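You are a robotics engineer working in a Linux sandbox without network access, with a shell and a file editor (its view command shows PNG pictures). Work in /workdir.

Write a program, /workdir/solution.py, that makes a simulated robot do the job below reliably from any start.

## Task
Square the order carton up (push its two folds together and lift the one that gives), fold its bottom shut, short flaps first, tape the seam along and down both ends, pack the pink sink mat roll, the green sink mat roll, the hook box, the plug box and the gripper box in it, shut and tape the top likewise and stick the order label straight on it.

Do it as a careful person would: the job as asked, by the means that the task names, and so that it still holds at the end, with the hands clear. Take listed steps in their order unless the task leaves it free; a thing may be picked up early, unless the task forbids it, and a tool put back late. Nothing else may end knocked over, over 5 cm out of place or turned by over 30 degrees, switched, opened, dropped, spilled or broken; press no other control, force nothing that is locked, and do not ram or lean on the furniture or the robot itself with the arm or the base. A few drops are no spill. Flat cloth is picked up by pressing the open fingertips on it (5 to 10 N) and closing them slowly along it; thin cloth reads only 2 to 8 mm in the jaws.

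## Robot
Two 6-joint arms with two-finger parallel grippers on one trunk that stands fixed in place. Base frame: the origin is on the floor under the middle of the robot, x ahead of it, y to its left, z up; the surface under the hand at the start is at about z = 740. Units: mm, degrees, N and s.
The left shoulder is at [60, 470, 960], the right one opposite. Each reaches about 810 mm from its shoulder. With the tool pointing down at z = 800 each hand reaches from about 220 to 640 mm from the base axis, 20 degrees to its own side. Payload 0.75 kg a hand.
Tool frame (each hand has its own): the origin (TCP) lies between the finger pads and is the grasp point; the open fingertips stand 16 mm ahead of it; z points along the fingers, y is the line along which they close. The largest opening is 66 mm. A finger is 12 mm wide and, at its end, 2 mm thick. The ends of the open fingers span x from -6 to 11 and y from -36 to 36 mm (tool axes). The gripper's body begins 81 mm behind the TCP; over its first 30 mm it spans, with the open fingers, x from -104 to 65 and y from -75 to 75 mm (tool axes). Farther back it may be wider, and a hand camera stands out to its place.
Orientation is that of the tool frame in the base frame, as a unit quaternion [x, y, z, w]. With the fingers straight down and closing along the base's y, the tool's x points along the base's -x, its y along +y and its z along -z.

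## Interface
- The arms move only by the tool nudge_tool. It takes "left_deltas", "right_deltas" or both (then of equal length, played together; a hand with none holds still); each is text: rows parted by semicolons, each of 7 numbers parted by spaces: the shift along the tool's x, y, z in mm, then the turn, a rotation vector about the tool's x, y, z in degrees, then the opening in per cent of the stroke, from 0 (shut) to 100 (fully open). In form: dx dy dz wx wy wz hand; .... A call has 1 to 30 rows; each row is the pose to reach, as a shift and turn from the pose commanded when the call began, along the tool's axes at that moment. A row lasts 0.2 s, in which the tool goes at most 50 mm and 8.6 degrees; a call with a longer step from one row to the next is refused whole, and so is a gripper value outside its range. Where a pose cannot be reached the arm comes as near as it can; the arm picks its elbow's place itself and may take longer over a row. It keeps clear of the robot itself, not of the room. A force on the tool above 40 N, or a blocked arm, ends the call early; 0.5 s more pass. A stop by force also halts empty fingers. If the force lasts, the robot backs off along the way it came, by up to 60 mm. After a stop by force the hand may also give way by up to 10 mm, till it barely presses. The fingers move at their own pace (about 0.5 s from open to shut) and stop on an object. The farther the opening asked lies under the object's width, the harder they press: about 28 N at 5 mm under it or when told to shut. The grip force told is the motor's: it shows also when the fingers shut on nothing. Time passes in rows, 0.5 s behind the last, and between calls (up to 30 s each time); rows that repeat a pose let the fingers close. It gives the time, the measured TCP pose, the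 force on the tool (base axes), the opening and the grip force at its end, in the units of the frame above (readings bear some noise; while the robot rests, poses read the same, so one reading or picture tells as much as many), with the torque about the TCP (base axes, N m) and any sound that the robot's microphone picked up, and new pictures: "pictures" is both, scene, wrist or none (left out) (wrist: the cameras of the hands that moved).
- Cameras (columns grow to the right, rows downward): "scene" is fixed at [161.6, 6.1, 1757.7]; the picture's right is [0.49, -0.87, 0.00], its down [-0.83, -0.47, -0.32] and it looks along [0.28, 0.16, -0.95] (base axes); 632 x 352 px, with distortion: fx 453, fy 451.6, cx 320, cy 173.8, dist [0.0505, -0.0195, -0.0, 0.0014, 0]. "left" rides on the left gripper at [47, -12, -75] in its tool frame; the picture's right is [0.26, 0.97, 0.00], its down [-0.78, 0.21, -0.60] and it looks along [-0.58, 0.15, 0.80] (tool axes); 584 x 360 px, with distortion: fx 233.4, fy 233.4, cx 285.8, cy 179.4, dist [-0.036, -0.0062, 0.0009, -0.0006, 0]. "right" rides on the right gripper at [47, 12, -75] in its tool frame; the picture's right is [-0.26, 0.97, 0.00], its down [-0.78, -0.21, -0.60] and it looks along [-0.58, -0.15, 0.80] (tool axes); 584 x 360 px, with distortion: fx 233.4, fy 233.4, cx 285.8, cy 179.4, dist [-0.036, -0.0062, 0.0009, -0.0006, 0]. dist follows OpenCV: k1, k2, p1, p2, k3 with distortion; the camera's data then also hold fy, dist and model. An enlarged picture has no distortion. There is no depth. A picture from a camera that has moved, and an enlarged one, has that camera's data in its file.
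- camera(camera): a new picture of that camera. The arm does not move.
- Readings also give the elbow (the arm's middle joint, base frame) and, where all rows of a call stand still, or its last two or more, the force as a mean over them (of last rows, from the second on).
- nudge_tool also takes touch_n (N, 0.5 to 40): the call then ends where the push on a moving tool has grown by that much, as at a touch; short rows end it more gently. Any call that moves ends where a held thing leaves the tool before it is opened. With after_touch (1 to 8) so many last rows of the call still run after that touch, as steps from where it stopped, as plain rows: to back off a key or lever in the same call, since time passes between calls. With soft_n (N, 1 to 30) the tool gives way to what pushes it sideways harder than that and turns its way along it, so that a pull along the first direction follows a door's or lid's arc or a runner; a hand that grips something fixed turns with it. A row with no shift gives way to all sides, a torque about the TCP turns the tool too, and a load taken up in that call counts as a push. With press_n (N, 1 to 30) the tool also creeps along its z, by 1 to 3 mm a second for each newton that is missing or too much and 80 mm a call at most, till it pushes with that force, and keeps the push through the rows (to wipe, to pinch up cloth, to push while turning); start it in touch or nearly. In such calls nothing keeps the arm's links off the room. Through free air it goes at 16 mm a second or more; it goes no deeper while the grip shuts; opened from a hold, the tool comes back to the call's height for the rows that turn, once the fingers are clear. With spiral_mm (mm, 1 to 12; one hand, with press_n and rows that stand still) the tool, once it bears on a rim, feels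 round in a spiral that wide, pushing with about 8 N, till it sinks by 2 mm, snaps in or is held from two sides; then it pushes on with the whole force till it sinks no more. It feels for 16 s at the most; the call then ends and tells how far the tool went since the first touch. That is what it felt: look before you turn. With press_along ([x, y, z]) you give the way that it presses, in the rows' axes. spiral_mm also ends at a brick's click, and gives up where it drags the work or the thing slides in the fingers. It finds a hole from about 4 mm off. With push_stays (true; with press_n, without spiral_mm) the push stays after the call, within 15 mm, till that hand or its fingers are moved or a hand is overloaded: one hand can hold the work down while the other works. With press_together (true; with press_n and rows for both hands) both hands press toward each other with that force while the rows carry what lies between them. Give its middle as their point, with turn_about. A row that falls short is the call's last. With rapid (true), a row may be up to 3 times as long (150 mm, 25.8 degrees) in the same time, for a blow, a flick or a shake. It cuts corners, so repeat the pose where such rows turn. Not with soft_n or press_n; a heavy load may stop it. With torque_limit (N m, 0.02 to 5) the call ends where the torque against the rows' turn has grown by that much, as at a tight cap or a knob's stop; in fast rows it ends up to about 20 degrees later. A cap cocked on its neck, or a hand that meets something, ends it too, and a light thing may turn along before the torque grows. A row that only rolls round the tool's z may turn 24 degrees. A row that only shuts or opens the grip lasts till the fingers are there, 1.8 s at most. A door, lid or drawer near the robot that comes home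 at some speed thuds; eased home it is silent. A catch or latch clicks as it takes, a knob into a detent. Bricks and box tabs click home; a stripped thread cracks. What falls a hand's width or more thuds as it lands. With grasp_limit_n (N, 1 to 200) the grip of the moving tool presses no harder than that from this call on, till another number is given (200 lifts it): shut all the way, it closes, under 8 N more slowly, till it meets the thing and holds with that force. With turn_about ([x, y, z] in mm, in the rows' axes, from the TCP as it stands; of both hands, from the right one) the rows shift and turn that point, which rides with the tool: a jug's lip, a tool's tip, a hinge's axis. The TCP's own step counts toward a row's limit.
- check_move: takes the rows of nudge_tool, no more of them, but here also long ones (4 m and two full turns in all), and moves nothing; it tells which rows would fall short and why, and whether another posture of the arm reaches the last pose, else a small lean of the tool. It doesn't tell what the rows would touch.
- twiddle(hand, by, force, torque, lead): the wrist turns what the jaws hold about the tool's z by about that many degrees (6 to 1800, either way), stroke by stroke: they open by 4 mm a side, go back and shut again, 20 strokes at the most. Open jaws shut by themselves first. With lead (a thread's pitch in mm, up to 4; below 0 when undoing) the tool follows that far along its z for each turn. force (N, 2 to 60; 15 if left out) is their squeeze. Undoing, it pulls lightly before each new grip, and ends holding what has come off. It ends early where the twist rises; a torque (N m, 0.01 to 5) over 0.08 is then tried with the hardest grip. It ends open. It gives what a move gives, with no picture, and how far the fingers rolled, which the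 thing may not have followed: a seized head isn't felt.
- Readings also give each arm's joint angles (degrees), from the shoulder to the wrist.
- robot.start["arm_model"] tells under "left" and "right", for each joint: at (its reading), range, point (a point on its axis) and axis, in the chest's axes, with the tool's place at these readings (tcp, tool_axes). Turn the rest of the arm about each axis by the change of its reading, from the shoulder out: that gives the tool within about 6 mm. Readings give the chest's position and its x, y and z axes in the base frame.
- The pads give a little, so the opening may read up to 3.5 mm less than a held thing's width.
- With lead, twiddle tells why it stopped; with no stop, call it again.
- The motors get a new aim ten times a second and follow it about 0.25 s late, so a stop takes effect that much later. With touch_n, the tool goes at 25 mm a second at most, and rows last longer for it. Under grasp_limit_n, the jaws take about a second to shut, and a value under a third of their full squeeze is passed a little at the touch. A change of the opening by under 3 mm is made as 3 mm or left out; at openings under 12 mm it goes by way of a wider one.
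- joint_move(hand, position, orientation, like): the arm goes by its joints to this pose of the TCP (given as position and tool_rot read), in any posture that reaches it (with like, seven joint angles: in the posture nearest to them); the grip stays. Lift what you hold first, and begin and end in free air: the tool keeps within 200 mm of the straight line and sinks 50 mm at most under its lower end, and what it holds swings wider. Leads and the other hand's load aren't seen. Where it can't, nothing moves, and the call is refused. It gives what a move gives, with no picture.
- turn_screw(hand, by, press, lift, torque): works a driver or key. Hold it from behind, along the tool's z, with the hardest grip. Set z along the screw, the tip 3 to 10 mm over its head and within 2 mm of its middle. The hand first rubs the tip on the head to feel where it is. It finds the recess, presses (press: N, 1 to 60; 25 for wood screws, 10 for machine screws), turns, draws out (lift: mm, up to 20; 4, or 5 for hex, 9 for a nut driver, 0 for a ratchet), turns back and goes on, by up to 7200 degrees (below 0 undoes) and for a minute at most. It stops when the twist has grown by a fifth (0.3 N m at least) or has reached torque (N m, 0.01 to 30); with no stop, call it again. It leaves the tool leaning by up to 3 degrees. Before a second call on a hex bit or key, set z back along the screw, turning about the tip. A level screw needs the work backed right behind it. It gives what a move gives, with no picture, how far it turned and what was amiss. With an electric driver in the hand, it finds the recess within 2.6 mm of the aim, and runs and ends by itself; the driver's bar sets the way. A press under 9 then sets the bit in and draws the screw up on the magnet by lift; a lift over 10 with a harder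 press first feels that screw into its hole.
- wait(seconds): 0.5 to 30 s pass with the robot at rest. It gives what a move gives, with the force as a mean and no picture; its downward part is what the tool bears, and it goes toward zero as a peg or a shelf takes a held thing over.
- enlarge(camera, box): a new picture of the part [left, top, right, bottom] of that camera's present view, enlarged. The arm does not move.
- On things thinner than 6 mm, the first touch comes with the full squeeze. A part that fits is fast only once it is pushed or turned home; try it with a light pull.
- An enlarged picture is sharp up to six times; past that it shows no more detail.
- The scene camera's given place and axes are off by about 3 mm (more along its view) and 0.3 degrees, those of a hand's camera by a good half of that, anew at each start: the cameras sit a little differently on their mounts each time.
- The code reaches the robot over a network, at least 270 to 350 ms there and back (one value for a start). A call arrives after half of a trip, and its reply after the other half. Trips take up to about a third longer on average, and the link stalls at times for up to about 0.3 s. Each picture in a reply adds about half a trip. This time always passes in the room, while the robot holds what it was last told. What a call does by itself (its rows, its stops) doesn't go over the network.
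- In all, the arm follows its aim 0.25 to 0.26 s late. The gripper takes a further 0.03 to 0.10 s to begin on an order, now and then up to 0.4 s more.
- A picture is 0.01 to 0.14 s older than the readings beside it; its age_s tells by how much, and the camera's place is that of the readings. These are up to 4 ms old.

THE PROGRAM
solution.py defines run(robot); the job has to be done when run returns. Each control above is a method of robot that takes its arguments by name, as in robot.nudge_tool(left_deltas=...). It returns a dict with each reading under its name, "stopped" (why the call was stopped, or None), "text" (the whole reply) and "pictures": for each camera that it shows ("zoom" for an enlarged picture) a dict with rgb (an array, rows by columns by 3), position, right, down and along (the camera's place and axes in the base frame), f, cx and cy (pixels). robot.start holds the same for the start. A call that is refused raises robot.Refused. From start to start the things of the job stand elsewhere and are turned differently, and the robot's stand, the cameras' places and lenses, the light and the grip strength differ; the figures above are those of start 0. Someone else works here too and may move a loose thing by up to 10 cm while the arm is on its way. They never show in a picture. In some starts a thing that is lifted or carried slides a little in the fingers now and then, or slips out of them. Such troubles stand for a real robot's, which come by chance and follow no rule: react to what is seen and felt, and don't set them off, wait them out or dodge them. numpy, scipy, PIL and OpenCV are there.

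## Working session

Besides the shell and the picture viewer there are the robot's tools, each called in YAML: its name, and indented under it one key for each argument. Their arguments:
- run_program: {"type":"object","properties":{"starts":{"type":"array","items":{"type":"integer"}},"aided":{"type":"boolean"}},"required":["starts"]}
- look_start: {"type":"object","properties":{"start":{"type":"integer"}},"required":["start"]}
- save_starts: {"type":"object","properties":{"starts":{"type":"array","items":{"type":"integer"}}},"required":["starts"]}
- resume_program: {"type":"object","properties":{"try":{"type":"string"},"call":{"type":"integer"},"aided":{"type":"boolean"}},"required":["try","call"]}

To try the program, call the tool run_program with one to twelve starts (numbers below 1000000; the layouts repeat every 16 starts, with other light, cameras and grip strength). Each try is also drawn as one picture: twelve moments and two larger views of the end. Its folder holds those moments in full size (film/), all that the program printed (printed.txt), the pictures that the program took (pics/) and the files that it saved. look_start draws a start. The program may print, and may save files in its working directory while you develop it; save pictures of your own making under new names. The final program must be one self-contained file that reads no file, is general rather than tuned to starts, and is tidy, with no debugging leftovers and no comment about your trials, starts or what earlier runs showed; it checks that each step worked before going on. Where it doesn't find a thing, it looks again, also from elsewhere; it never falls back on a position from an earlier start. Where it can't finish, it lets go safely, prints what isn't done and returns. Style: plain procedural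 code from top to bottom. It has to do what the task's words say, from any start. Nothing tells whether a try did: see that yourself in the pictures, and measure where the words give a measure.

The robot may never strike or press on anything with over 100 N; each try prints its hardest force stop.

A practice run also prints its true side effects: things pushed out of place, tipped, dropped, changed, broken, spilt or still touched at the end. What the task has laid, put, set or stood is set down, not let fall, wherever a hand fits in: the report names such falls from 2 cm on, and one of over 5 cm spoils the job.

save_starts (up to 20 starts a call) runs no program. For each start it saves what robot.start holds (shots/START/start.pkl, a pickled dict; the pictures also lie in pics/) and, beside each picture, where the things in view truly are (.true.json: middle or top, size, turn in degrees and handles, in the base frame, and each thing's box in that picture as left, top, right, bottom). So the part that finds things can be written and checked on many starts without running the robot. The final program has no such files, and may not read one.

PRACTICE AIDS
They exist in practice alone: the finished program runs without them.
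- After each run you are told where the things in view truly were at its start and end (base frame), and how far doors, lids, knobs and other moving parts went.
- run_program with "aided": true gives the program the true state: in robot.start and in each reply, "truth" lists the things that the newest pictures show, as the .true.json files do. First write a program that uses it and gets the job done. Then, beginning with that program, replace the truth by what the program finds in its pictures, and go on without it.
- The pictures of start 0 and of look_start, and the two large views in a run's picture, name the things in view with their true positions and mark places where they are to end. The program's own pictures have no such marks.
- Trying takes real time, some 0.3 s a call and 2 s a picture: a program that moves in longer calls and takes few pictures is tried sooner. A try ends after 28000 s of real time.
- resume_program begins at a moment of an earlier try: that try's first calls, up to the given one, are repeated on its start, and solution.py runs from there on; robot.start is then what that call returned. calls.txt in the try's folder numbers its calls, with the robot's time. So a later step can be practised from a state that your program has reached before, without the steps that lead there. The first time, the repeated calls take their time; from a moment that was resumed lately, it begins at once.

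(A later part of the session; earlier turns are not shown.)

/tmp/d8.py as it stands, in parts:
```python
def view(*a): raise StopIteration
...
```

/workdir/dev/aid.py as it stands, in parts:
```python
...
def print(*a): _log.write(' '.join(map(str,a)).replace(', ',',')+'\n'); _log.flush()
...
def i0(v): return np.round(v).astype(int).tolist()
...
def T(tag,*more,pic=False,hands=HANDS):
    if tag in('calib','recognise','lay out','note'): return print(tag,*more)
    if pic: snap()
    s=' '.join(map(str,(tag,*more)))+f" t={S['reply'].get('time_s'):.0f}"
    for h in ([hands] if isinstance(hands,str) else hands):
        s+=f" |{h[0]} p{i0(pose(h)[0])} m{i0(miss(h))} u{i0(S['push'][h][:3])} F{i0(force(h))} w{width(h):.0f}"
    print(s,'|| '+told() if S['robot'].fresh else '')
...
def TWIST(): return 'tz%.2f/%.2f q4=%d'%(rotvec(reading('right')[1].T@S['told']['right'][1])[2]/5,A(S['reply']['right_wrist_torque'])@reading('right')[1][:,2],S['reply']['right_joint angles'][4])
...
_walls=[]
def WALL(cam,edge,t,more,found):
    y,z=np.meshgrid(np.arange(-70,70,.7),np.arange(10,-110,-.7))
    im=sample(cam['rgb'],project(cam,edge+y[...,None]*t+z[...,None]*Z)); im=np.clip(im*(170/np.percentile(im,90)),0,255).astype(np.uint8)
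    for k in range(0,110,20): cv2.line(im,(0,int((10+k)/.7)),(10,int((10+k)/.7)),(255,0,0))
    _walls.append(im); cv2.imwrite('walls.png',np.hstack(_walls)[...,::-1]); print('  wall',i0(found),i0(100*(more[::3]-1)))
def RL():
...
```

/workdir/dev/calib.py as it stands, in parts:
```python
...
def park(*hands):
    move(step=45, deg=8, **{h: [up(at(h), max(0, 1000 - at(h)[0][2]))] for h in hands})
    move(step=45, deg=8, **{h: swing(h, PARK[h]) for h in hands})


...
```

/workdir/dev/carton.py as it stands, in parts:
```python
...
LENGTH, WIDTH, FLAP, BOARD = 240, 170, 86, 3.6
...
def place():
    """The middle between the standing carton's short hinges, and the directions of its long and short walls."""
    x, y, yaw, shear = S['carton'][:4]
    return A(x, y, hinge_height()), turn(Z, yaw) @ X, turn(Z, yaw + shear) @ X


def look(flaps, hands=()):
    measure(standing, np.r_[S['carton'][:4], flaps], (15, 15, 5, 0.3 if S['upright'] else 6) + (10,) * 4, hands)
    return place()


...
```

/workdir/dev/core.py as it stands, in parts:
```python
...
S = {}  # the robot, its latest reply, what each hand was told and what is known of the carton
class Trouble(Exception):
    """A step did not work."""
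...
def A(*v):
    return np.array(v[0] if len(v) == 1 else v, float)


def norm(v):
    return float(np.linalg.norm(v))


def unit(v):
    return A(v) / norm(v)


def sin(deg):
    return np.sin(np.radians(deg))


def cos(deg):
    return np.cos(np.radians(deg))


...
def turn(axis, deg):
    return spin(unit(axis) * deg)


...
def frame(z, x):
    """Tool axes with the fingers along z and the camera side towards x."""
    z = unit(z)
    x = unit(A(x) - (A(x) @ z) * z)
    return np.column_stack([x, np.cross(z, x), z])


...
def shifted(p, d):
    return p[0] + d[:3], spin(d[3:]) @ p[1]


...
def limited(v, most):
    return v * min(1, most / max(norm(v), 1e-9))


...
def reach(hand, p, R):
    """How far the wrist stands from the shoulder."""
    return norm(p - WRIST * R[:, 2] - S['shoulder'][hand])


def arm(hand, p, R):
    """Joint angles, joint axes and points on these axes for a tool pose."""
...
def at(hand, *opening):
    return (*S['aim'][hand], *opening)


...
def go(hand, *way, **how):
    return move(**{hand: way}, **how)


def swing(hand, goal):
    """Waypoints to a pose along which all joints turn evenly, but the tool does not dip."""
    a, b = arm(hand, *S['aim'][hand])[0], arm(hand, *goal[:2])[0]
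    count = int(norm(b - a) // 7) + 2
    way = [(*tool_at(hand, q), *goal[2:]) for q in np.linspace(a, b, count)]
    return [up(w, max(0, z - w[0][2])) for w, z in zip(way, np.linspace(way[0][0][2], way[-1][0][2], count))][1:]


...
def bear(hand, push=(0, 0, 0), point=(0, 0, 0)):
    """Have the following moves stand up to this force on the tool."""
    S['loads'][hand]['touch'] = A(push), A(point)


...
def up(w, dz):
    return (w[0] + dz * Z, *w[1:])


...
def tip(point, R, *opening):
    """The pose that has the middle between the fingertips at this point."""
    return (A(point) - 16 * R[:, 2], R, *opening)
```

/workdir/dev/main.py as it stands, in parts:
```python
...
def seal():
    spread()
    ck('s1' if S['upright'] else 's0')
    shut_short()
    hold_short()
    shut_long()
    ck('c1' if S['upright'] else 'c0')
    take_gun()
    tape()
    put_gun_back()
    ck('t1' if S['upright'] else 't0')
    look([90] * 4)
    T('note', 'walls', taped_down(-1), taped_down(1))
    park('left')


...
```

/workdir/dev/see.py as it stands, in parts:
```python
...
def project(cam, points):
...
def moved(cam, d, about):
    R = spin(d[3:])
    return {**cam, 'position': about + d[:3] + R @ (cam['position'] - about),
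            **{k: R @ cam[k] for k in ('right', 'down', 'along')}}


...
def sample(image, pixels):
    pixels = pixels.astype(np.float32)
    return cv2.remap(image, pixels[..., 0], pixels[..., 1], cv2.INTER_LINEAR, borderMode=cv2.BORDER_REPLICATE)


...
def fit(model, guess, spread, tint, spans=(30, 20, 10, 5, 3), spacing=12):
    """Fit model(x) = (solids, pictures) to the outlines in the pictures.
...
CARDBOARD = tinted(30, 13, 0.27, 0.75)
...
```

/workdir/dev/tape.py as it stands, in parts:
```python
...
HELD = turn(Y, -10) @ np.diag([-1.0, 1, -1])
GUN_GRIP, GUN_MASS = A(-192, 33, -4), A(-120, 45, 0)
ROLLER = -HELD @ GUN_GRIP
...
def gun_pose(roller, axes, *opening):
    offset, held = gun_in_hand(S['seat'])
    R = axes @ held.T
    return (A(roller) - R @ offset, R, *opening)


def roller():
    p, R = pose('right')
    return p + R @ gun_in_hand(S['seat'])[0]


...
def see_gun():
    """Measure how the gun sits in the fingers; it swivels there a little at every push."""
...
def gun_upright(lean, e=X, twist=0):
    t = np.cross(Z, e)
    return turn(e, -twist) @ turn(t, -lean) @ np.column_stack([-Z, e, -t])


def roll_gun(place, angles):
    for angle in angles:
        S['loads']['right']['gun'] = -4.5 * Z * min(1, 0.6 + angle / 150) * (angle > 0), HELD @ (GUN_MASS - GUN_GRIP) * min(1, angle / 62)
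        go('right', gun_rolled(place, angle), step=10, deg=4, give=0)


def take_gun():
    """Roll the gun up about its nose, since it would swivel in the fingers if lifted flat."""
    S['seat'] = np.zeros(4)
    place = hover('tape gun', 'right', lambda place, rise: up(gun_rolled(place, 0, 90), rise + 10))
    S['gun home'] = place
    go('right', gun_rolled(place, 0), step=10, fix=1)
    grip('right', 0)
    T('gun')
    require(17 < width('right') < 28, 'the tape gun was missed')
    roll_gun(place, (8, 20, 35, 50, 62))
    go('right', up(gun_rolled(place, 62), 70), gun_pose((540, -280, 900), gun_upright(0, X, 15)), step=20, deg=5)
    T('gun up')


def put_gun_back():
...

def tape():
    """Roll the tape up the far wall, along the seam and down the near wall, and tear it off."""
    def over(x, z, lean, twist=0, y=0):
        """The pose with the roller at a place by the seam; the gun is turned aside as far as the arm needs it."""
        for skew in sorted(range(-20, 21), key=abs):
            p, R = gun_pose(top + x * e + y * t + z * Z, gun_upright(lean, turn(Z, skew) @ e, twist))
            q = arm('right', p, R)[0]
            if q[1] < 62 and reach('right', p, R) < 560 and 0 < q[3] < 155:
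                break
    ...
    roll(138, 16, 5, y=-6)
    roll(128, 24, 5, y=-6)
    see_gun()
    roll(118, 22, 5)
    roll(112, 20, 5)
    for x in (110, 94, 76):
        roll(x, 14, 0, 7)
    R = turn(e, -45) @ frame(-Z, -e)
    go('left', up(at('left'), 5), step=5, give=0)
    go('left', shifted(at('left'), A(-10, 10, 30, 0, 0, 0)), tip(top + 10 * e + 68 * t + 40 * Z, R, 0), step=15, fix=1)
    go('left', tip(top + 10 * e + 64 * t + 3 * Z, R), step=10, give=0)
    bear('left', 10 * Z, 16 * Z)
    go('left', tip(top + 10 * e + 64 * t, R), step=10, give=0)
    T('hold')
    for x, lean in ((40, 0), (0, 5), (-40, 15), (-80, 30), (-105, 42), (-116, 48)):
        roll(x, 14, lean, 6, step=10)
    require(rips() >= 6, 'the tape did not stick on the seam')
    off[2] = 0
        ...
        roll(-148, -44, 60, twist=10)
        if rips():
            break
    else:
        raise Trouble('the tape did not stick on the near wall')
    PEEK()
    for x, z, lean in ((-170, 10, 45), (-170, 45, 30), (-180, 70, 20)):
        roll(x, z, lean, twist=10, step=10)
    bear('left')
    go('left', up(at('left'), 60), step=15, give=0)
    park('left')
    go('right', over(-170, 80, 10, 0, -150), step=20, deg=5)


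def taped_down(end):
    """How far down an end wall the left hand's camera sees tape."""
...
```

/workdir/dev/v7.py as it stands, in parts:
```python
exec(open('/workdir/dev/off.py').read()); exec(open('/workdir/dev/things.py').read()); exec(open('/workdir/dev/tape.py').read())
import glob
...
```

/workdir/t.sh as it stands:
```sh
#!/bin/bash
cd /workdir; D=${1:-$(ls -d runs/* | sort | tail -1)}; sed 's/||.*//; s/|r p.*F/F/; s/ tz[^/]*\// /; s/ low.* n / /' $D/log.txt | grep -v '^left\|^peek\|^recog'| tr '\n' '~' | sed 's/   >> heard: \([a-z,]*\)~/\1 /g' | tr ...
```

```bash
cd /workdir; ./t.sh
```

```text
note hover 120 [[468,-403,769]]
note hover 45 [[468,-403,769]]
gun t=378 |l p[410,-17,944] m[2,1,1] u[-8,4,-28] F[1,0,14] w65 F[0,-1,4] w22 
gun up t=390 |l p[410,-17,944] m[2,1,1] u[-8,4,-28] F[1,-1,15] w65 F[1,0,-6] w22 
note seat [-6.3,-1.2,0.9,4.1] [[118,196],[96,129]] handle[36.1,8.0,-0.3] centre[-57.0,24.0,-8.7]
note seat [-8.3,-0.5,-0.1,4.1] [[34,77],[80,119]] handle[37.9,8.3,-0.7] centre[-55.2,24.3,-8.3]
roll 145 -50 0 [0,-1,-1] [0,1,1] 0.14 q4=109 true [139,-5,-47] [-0.2,-0.8] t=402 F[9,3,-6] w22 
roll 142 -50 0 [0,-1,-3] [0,2,4] 0.08 q4=109 true [139,-5,-48] [-0.3,-0.9] t=404 F[9,3,-7] w22 
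roll 136 -50 2 [-3,0,2] [0,2,2] -0.40 q4=109 true [132,-1,-43] [0.6,-1.4] t=405 F[12,5,-6] w22 
rip roll 136 -50 5 [-16,0,2] [-1,-4,0] -0.78 q4=110 true [131,-1,-46] [1.5,-2.0] t=406 F[13,4,-5] w22 
roll 136 -50 5 [-16,0,2] [0,-4,-2] -0.59 q4=110 true [132,-1,-46] [1.5,-2.0] t=407 F[1,-1,-6] w22 
roll 136 -40 5 [-18,-1,-4] [0,-3,1] -0.74 q4=109 true [132,0,-43] [1.7,-1.9] t=408 F[4,-1,-7] w22 
roll 136 -28 5 [-20,1,0] [0,-4,2] -0.64 q4=108 true [132,1,-27] [1.9,-1.9] t=410 F[4,0,-8] w23 
roll 136 -16 5 [-20,0,-1] [0,-4,3] -0.73 q4=107 true [132,-1,-16] [1.7,-1.4] t=411 F[7,0,-8] w23 
roll 136 -6 5 [-20,0,0] [0,-3,3] -0.70 q4=106 true [133,-1,-6] [1.5,-1.4] t=413 F[5,1,-8] w23 
roll 142 2 0 [0,-1,0] [0,1,0] 0.23 q4=105 true [142,1,4] [0.4,-1.9] t=414 F[2,1,-7] w22 
roll 138 16 0 [2,-1,-2] [-3,2,2] 0.09 q4=104 true [138,0,16] [-0.2,-2.0] t=416 F[4,2,-6] w22 
roll 128 24 0 [0,0,0] [-3,2,2] 0.12 q4=104 true [128,2,26] [-0.0,-2.1] t=417 F[11,5,-5] w22 
note seat [-8.3,-1.9,0.2,5.4] [[47,122],[205,247]] handle[36.1,7.3,-1.3] centre[-57.8,24.6,-7.3]
roll 118 22 0 [-2,0,-1] [-1,1,3] 0.15 q4=104 true [115,2,22] [-0.4,-0.8] t=419 F[10,6,-4] w22 
roll 112 20 0 [3,-2,0] [-3,4,4] 0.12 q4=104 true [114,2,22] [-0.2,-0.8] t=420 F[11,5,-4] w22 
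snap,rip roll 110 14 7 [-3,-1,-4] [0,4,-4] 0.18 q4=103 true [107,3,12] [-0.2,-0.2] t=422 F[-9,-4,-3] w22 
roll 94 14 7 [8,0,-4] [-8,5,-4] 0.14 q4=106 true [102,2,12] [-0.8,-1.1] t=423 F[8,3,3] w22 
rip roll 76 14 7 [0,0,-4] [-8,5,-4] 0.18 q4=109 true [77,3,12] [-0.9,-1.1] t=425 F[8,4,3] w22 
hold t=433 |l p[416,60,939] m[-3,-3,-2] u[0,0,0] F[1,-1,12] w0 F[3,1,1] w22 
rip roll 40 14 6 [-3,3,-5] [-6,1,-5] 0.16 q4=113 true [36,7,12] [-0.9,-0.4] t=434 F[8,4,1] w22 
rip roll 0 14 6 [-2,-1,-5] [-4,2,-5] 0.11 q4=118 true [-4,5,12] [-0.6,-0.3] t=436 F[6,3,2] w22 
rip roll -40 14 6 [0,-1,-6] [-4,3,-6] -0.10 q4=126 true [-42,5,11] [-0.8,-0.4] t=439 F[4,4,2] w22 
rip,rip roll -80 14 6 [-4,-1,-7] [0,4,-7] -0.32 q4=142 true [-87,4,10] [-0.7,-0.2] t=442 F[4,4,1] w22 
rip roll -105 14 6 [0,1,-8] [-1,3,-8] -0.44 q4=156 true [-106,4,10] [-1.3,0.0] t=444 F[2,4,1] w22 
roll -116 14 6 [1,3,-9] [-2,0,-8] -0.62 q4=159 true [-116,5,10] [0.5,-0.3] t=446 F[2,0,6] w22 
roll -130 14 0 [0,3,1] [-2,-3,-1] 0.40 q4=157 true [-136,6,15] [5.5,1.0] t=448 F[2,7,-7] w22 
roll -144 8 0 [0,-2,1] [-2,-1,-1] 0.40 q4=157 true [-151,0,8] [6.8,5.2] t=450 F[1,1,-3] w22 
note seat [-7.2,-2.0,-0.0,4.5] [[58,79],[0,0]] handle[32.4,3.9,-0.4] centre[-60.1,19.9,-9.3]
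roll -147 -4 0 [1,2,2] [-3,-3,-3] 0.34 q4=159 true [-151,8,-3] [6.0,8.2] t=452 F[0,-5,-3] w22 
roll -146 -18 0 [-3,2,0] [0,-5,-4] 0.35 q4=158 true [-154,6,-19] [6.8,8.7] t=454 F[1,1,-2] w22 
roll -141 -18 0 [2,-1,0] [-2,-4,-4] 0.27 q4=158 true [-144,5,-19] [6.1,8.6] t=455 F[-2,-1,-4] w22 
roll -135 -18 2.0 [2,1,5] [-1,-5,-9] 0.65 q4=157 true [-140,6,-17] [5.4,8.2] t=456 F[-4,-3,-3] w22 
roll -135 -18 3.0 [4,0,-6] [-1,-6,-3] 0.73 q4=158 true [-139,4,-29] [5.0,8.9] t=457 F[-4,1,-1] w22 
rip roll -135 -18 4.0 [11,-3,-2] [0,-2,-1] 0.71 q4=157 true [-139,2,-35] [5.5,9.1] t=458 F[-3,4,-8] w23 
roll -135 -26 4.0 [12,2,6] [-1,-4,-7] 0.73 q4=157 true [-140,8,-36] [5.9,8.3] t=460 F[-4,-5,-3] w23 
roll -135 -34 4.0 [13,-1,2] [0,-3,-9] 0.72 q4=159 true [-139,4,-48] [5.8,8.0] t=461 F[-3,1,-1] w23 
roll -135 -41 4.0 [12,0,-1] [0,-4,-8] 0.70 q4=157 true [-141,4,-58] [6.6,8.4] t=462 F[-4,-1,-2] w23 
roll -135 -48 4.0 [14,0,1] [0,-4,-9] 0.78 q4=158 true [-140,5,-66] [6.6,8.3] t=464 F[-3,1,0] w23 
roll -148 -44 0 [2,2,-1] [-2,-2,1] 0.27 q4=158 true [-163,7,-62] [8.9,8.6] t=465 F[1,-1,-9] w23 
roll -170 10 0 [-2,1,1] [-1,-3,-1] 0.26 q4=159 true [-194,7,-1] [3.6,8.1] t=469 F[1,1,-7] w23 
roll -170 45 0 [-1,-2,-1] [0,-1,1] 0.14 q4=141 true [-192,12,37] [1.3,7.1] t=472 F[2,2,-7] w23 
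snap roll -180 70 0 [0,-1,-2] [0,1,3] 0.16 q4=116 true [-198,24,64] [2.2,4.3] t=474 F[-1,-2,-5] w22 
gun down t=504 |l p[244,456,1114] m[-6,6,-6] u[0,0,0] F[0,0,0] w66 F[-1,0,4] w22 
  look standing [401,-11,-7,90,90,90,90,90] -> [400.6,-14.0,-7.0,89.6] [90,90,90,90] [[99,124]] 
  wall [[127,144]] [33,28,26,26,25,25,21,1,0,0,0,0,0,0,-1,-1]
REACH left 596
REACH left 596
  wall [[112,126]] [-20,-19,-1,5,4,0,7,15,14,12,2,0,0,1,1,-1]
note walls 45 9
```

```bash
cd /workdir
python3 - <<'P'
s=open('dev/tape.py').read()
s=s.replace("A(-192, 33, -4)","A(-195, 33, -11)")
a=s.index("def tape():")
s=s[:a]+'''def on_seam(x, y, z):
    """A point given from the middle of the shut carton's upper side."""
    C, e, t = place()
    return C + x * e + y * t + (z + 6) * Z


def gun_at(x, y, z, lean, twist=0):
    """The pose with the roller at this point; the gun is turned aside as far as the arm needs it."""
    for skew in sorted(range(-20, 21), key=abs):
        p, R = gun_pose(on_seam(x, y, z), gun_upright(lean, turn(Z, skew) @ place()[1], twist))
        q = arm('right', p, R)[0]
        if q[1] < 62 and reach('right', p, R) < 560 and 0 < q[3] < 155:
            break
    return p, R


def roll(x, y, z, lean, twist=0, press=(0, 0, 0), step=6):
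    """Take the roller to a point, pressing so that this force comes back; what it is off by shifts the next aim."""
    bear('right', press, ROLLER)
    p, R = gun_at(x, y, z, lean, twist)
    go('right', (p + S['shift'], R), step=step, deg=4, give=0)
    error = on_seam(x, y, z) - roller()
    S['shift'] = limited(S['shift'] + error, 20)
    if norm(press):
        facing = unit(press)
        S['shift'] += (np.clip(-error[2], -8, 8) * facing[2] - S['shift'] @ facing) * facing
    T('roll', x, z, round(norm(press)), i0(-error @ turn(Z, S['carton'][2])), i0(S['shift']), TWIST(), *RL(), hands='right')


def rips():
    """How often tape was heard to come off the roll since last asked."""
    count = S['heard'].count('rip')
    S['heard'].clear()
    return count


def tape_wall(end, heights, lean, twist, y):
    """Press the roller to an end wall at each height, harder and harder till tape is heard to come off."""
    def aim(z):
        see_gun()
        for x in (145, 141):
            roll(end * x, y, z, lean, twist)

    press = 3.5 * end * place()[1]
    roll(end * 148, y, heights[0], lean, twist, step=12)
    aim(heights[0])
    rips()
    for z in heights:
        for depth in (12, 19, 26, 26):
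            if z != heights[0] and depth == 12:
                roll(end * (136 - depth), y, z, lean, twist, press)
            else:
                roll(end * (136 - depth), y, z, lean, twist, press, step=30)
            if rips():
                break
            roll(end * 146, y, z, lean, twist)
            aim(z)
    roll(end * 145, y, z, lean, twist)


def tape_seam(stops):
    """Roll along the seam from stop to stop (place, lean); go over a stretch again where no tape came off."""
    for (start, start_lean), (x, lean) in zip(stops, stops[1:]):
        for y in (0, 0, 7, -7):
            roll(x, y, 14, lean, press=6.5 * Z, step=8)
            if rips():
                break
            roll(x, y, 28, lean)
            roll(start, y, 26, start_lean)
            see_gun()
            roll(start, y, 22, start_lean)
            roll(start, y, 14, start_lean, press=6.5 * Z)


def tape_over():
    """Roll the tape up the far wall, along the seam and down the near wall, and tear it off."""
    _, e, t = place()
    S['shift'] = np.zeros(3)
    go('right', gun_at(152, -160, 30, 16), gun_at(152, 0, 30, 16), step=20, fix=1)
    see_gun()
    go('right', gun_at(154, 0, 0, 12), step=12)
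    tape_wall(1, (-50, -30, -11), 7, 0, -2)
    for x, z in ((141, 10), (128, 23)):
        roll(x, 0, z, 5)
    see_gun()
    for x, z in ((120, 22), (114, 20)):
        roll(x, 0, z, 5)
    roll(112, 0, 14, 0, press=7 * Z)
    rips()
    tape_seam([(112, 0), (76, 0)])
    R = turn(e, -45) @ frame(-Z, -e)
    go('left', up(at('left'), 5), step=5, give=0)
    go('left', shifted(at('left'), A(-10, 10, 30, 0, 0, 0)), tip(on_seam(10, 68, 40), R, 0), step=15, fix=1)
    go('left', tip(on_seam(10, 64, 3), R), step=10, give=0)
    bear('left', 10 * Z, 16 * Z)
    go('left', tip(on_seam(10, 64, 0), R), step=10, give=0)
    T('hold')
    tape_seam([(76, 0), (40, 0), (0, 5), (-40, 15), (-78, 30), (-114, 46)])
    S['shift'][2] = 0
    for x, z, lean, twist in ((-130, 14, 56, 3), (-145, 6, 63, 8)):
        roll(x, 0, z, lean, twist)
    tape_wall(-1, (-16, -36), 66, 12, 0)
    for x, z, lean in ((-170, 10, 45), (-170, 45, 30), (-185, 80, 20)):
        roll(x, 0, z, lean, 10, step=10)
    bear('left')
    go('left', up(at('left'), 60), step=15, give=0)
    park('left')
    go('right', gun_at(-170, -150, 80, 10), gun_pose(*GUN_AWAY), step=20, deg=5)


def tape_shows(cam, points):
    """For each row of points across the seam: whether its middle is redder than its ends."""
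    colours = sample(cam['rgb'], project(cam, points))
    redness = colours[..., 0] / (colours[..., 1] + 1)
    more = np.median(redness[:, 5:-5], 1) / np.median(np.hstack([redness[:, :5], redness[:, -5:]]), 1)
    print('  tape', i0(100 * (more - 1)))
    return more > 1.05


def taped():
    """Whether tape shows all along the seam and well down both end walls."""
    across = np.r_[-44:-31:3, -15:16:3, 32:45:3]
    _, e, t = look([90] * 4)
    seen = [tape_shows(view('scene', on_seam(0, 0, 0), 150), A([[on_seam(x, y, 0) for y in across] for x in range(-110, 111, 20)]))]
    for end in (-1, 1):
        stand = on_seam(end * 184, 110, 40), frame(0.12 * (1 + end) * e - 0.75 * t - 0.65 * Z, end * e + 1.1 * Z), 100
        go('left', *swing('left', up(stand, 50)), stand, step=40, hold=1)
        cam = view('left')
        go('left', up(stand, 50))
        error, _ = fit(lambda x: (S['panels'], [moved(cam, x, cam['position'])]), np.zeros(6), (3, 3, 3, 1, 1, 1), CARDBOARD,
                       spans=(20, 10, 5, 3), spacing=6)
        wall = A([[on_seam(end * (LENGTH / 2 + BOARD), y, -z) for y in across] for z in (10, 30, 50)])
        seen.append(tape_shows(moved(cam, error, cam['position']), wall))
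        WALL(moved(cam, error, cam['position']), on_seam(end * (LENGTH / 2 + BOARD), 0, 0), t)
    park('left')
    return np.concatenate(seen).all()


def tape():
    take_gun()
    for _ in range(3):
        tape_over()
        if taped():
            return put_gun_back()
        _, e, _ = place()
        flat = tip(on_seam(15, 0, 0), frame(sin(30) * e - cos(30) * Z, -e), 100)
        go('left', *swing('left', up(flat, 80)), up(flat, 15), fix=1)
        bear('left', 14 * Z, 16 * Z)
        go('left', flat, step=6, give=0)
    put_gun_back()
    raise Trouble('the tape does not cover the seam and both ends')
'''
s=s.replace("gun_pose((540, -280, 900), gun_upright(0, X, 15))","gun_pose(*GUN_AWAY)")
s=s.replace("def roll_gun(","GUN_AWAY = A(500, -280, 920), gun_upright(0, X, 15)\n\n\ndef roll_gun(")
s=s.replace("    go('left', up(at('left'), 5), step=5, give=0)\n","    bear('left')\n    go('left', up(at('left'), 5), step=5, give=0)\n")
open('dev/tape.py','w').write(s)
s=open('dev/aid.py').read()
s=s.replace("def WALL(cam,edge,t,more,found):","def WALL(cam,edge,t):").replace("; print('  wall',i0(found),i0(100*(more[::3]-1)))","")
open('dev/aid.py','w').write(s)
s=open('dev/main.py').read()
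s=s.replace("""    take_gun()
    tape()
    put_gun_back()
""","    tape()\n").replace("""    look([90] * 4)
    T('note', 'walls', taped_down(-1), taped_down(1))
    park('left')
""","")
open('dev/main.py','w').write(s)
P
cat /tmp/d8.py
```

```text
def view(*a): raise StopIteration
for up_,x,y in ((False,395,-20),(True,404,-10)):
  for end in (-1,1):
    S['upright']=up_; S['carton']=A(x,y,-4,90,90,90,90,90); C,e,t=place()
    dry(PARK['left'],PARK['right'],ang=[90]*4,C=C,more={k:STUFF[k] for k in ('feeder',)}); DRY['lim']=30
    try: taped_down(end)
    except StopIteration: 
        p,R=pose('left'); print('  cam',i0(p+R@A(47,-12,-75)-C),i0(arm('left',p,R)[0]))
```

```bash
cd /workdir; ls dev; cat dev/parts; wc -l dev/*.py | tail -70
```

```text
aid.py
base0.py
cal1.py
cal2.py
cal3.py
cal4.py
cal5.py
calib.py
carton.py
close.py
core.py
design.py
dry.py
e1.py
e10.py
e11.py
e12.py
e13.py
e14.py
e15.py
e16.py
e17.py
e18.py
e19.py
e2.py
e20.py
e21.py
e22.py
e23.py
e24.py
e25.py
e26.py
e27.py
e28.py
e29.py
e3.py
e30.py
e31.py
e32.py
e33.py
e34.py
e35.py
e36.py
e37.py
e38.py
e39.py
e4.py
e40.py
e41.py
e42.py
e43.py
e44.py
e45.py
e5.py
e6.py
e7.py
e8.py
e9.py
f1.py
fit1.py
fit2.py
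fit3.py
flap.py
full.py
gun.py
kin.py
label.py
lib.py
main.py
model.py
off.py
open_up.py
ortho.py
pack.py
parts
pnp.py
see.py
shut.py
tape.py
tape_old.py
things.py
v1.py
v2.py
v3.py
v4.py
v5.py
v6.py
v7.py
walls.py
core see carton calib things open_up close tape pack label main
    14 dev/e15.py
    23 dev/e16.py
    17 dev/e17.py
    22 dev/e18.py
    22 dev/e19.py
    26 dev/e2.py
     3 dev/e20.py
    16 dev/e21.py
     3 dev/e22.py
    12 dev/e23.py
    16 dev/e24.py
    11 dev/e25.py
     9 dev/e26.py
    17 dev/e27.py
     9 dev/e28.py
     7 dev/e29.py
    10 dev/e3.py
    24 dev/e30.py
     7 dev/e31.py
     3 dev/e32.py
    35 dev/e33.py
     3 dev/e34.py
     3 dev/e35.py
     6 dev/e36.py
     3 dev/e37.py
    24 dev/e38.py
     3 dev/e39.py
    30 dev/e4.py
     3 dev/e40.py
    16 dev/e41.py
    15 dev/e42.py
     3 dev/e43.py
     5 dev/e44.py
     5 dev/e45.py
    23 dev/e5.py
    21 dev/e6.py
    34 dev/e7.py
    19 dev/e8.py
    18 dev/e9.py
    20 dev/f1.py
    34 dev/fit1.py
    43 dev/fit2.py
    20 dev/fit3.py
    10 dev/flap.py
     3 dev/full.py
    27 dev/gun.py
    16 dev/kin.py
    99 dev/label.py
   202 dev/lib.py
    37 dev/main.py
    57 dev/model.py
    17 dev/off.py
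   199 dev/open_up.py
    25 dev/ortho.py
   149 dev/pack.py
    20 dev/pnp.py
   196 dev/see.py
    52 dev/shut.py
   248 dev/tape.py
   199 dev/tape_old.py
    96 dev/things.py
     7 dev/v1.py
    11 dev/v2.py
     6 dev/v3.py
    13 dev/v4.py
    23 dev/v5.py
    21 dev/v6.py
    11 dev/v7.py
    15 dev/walls.py
  3486 total
```

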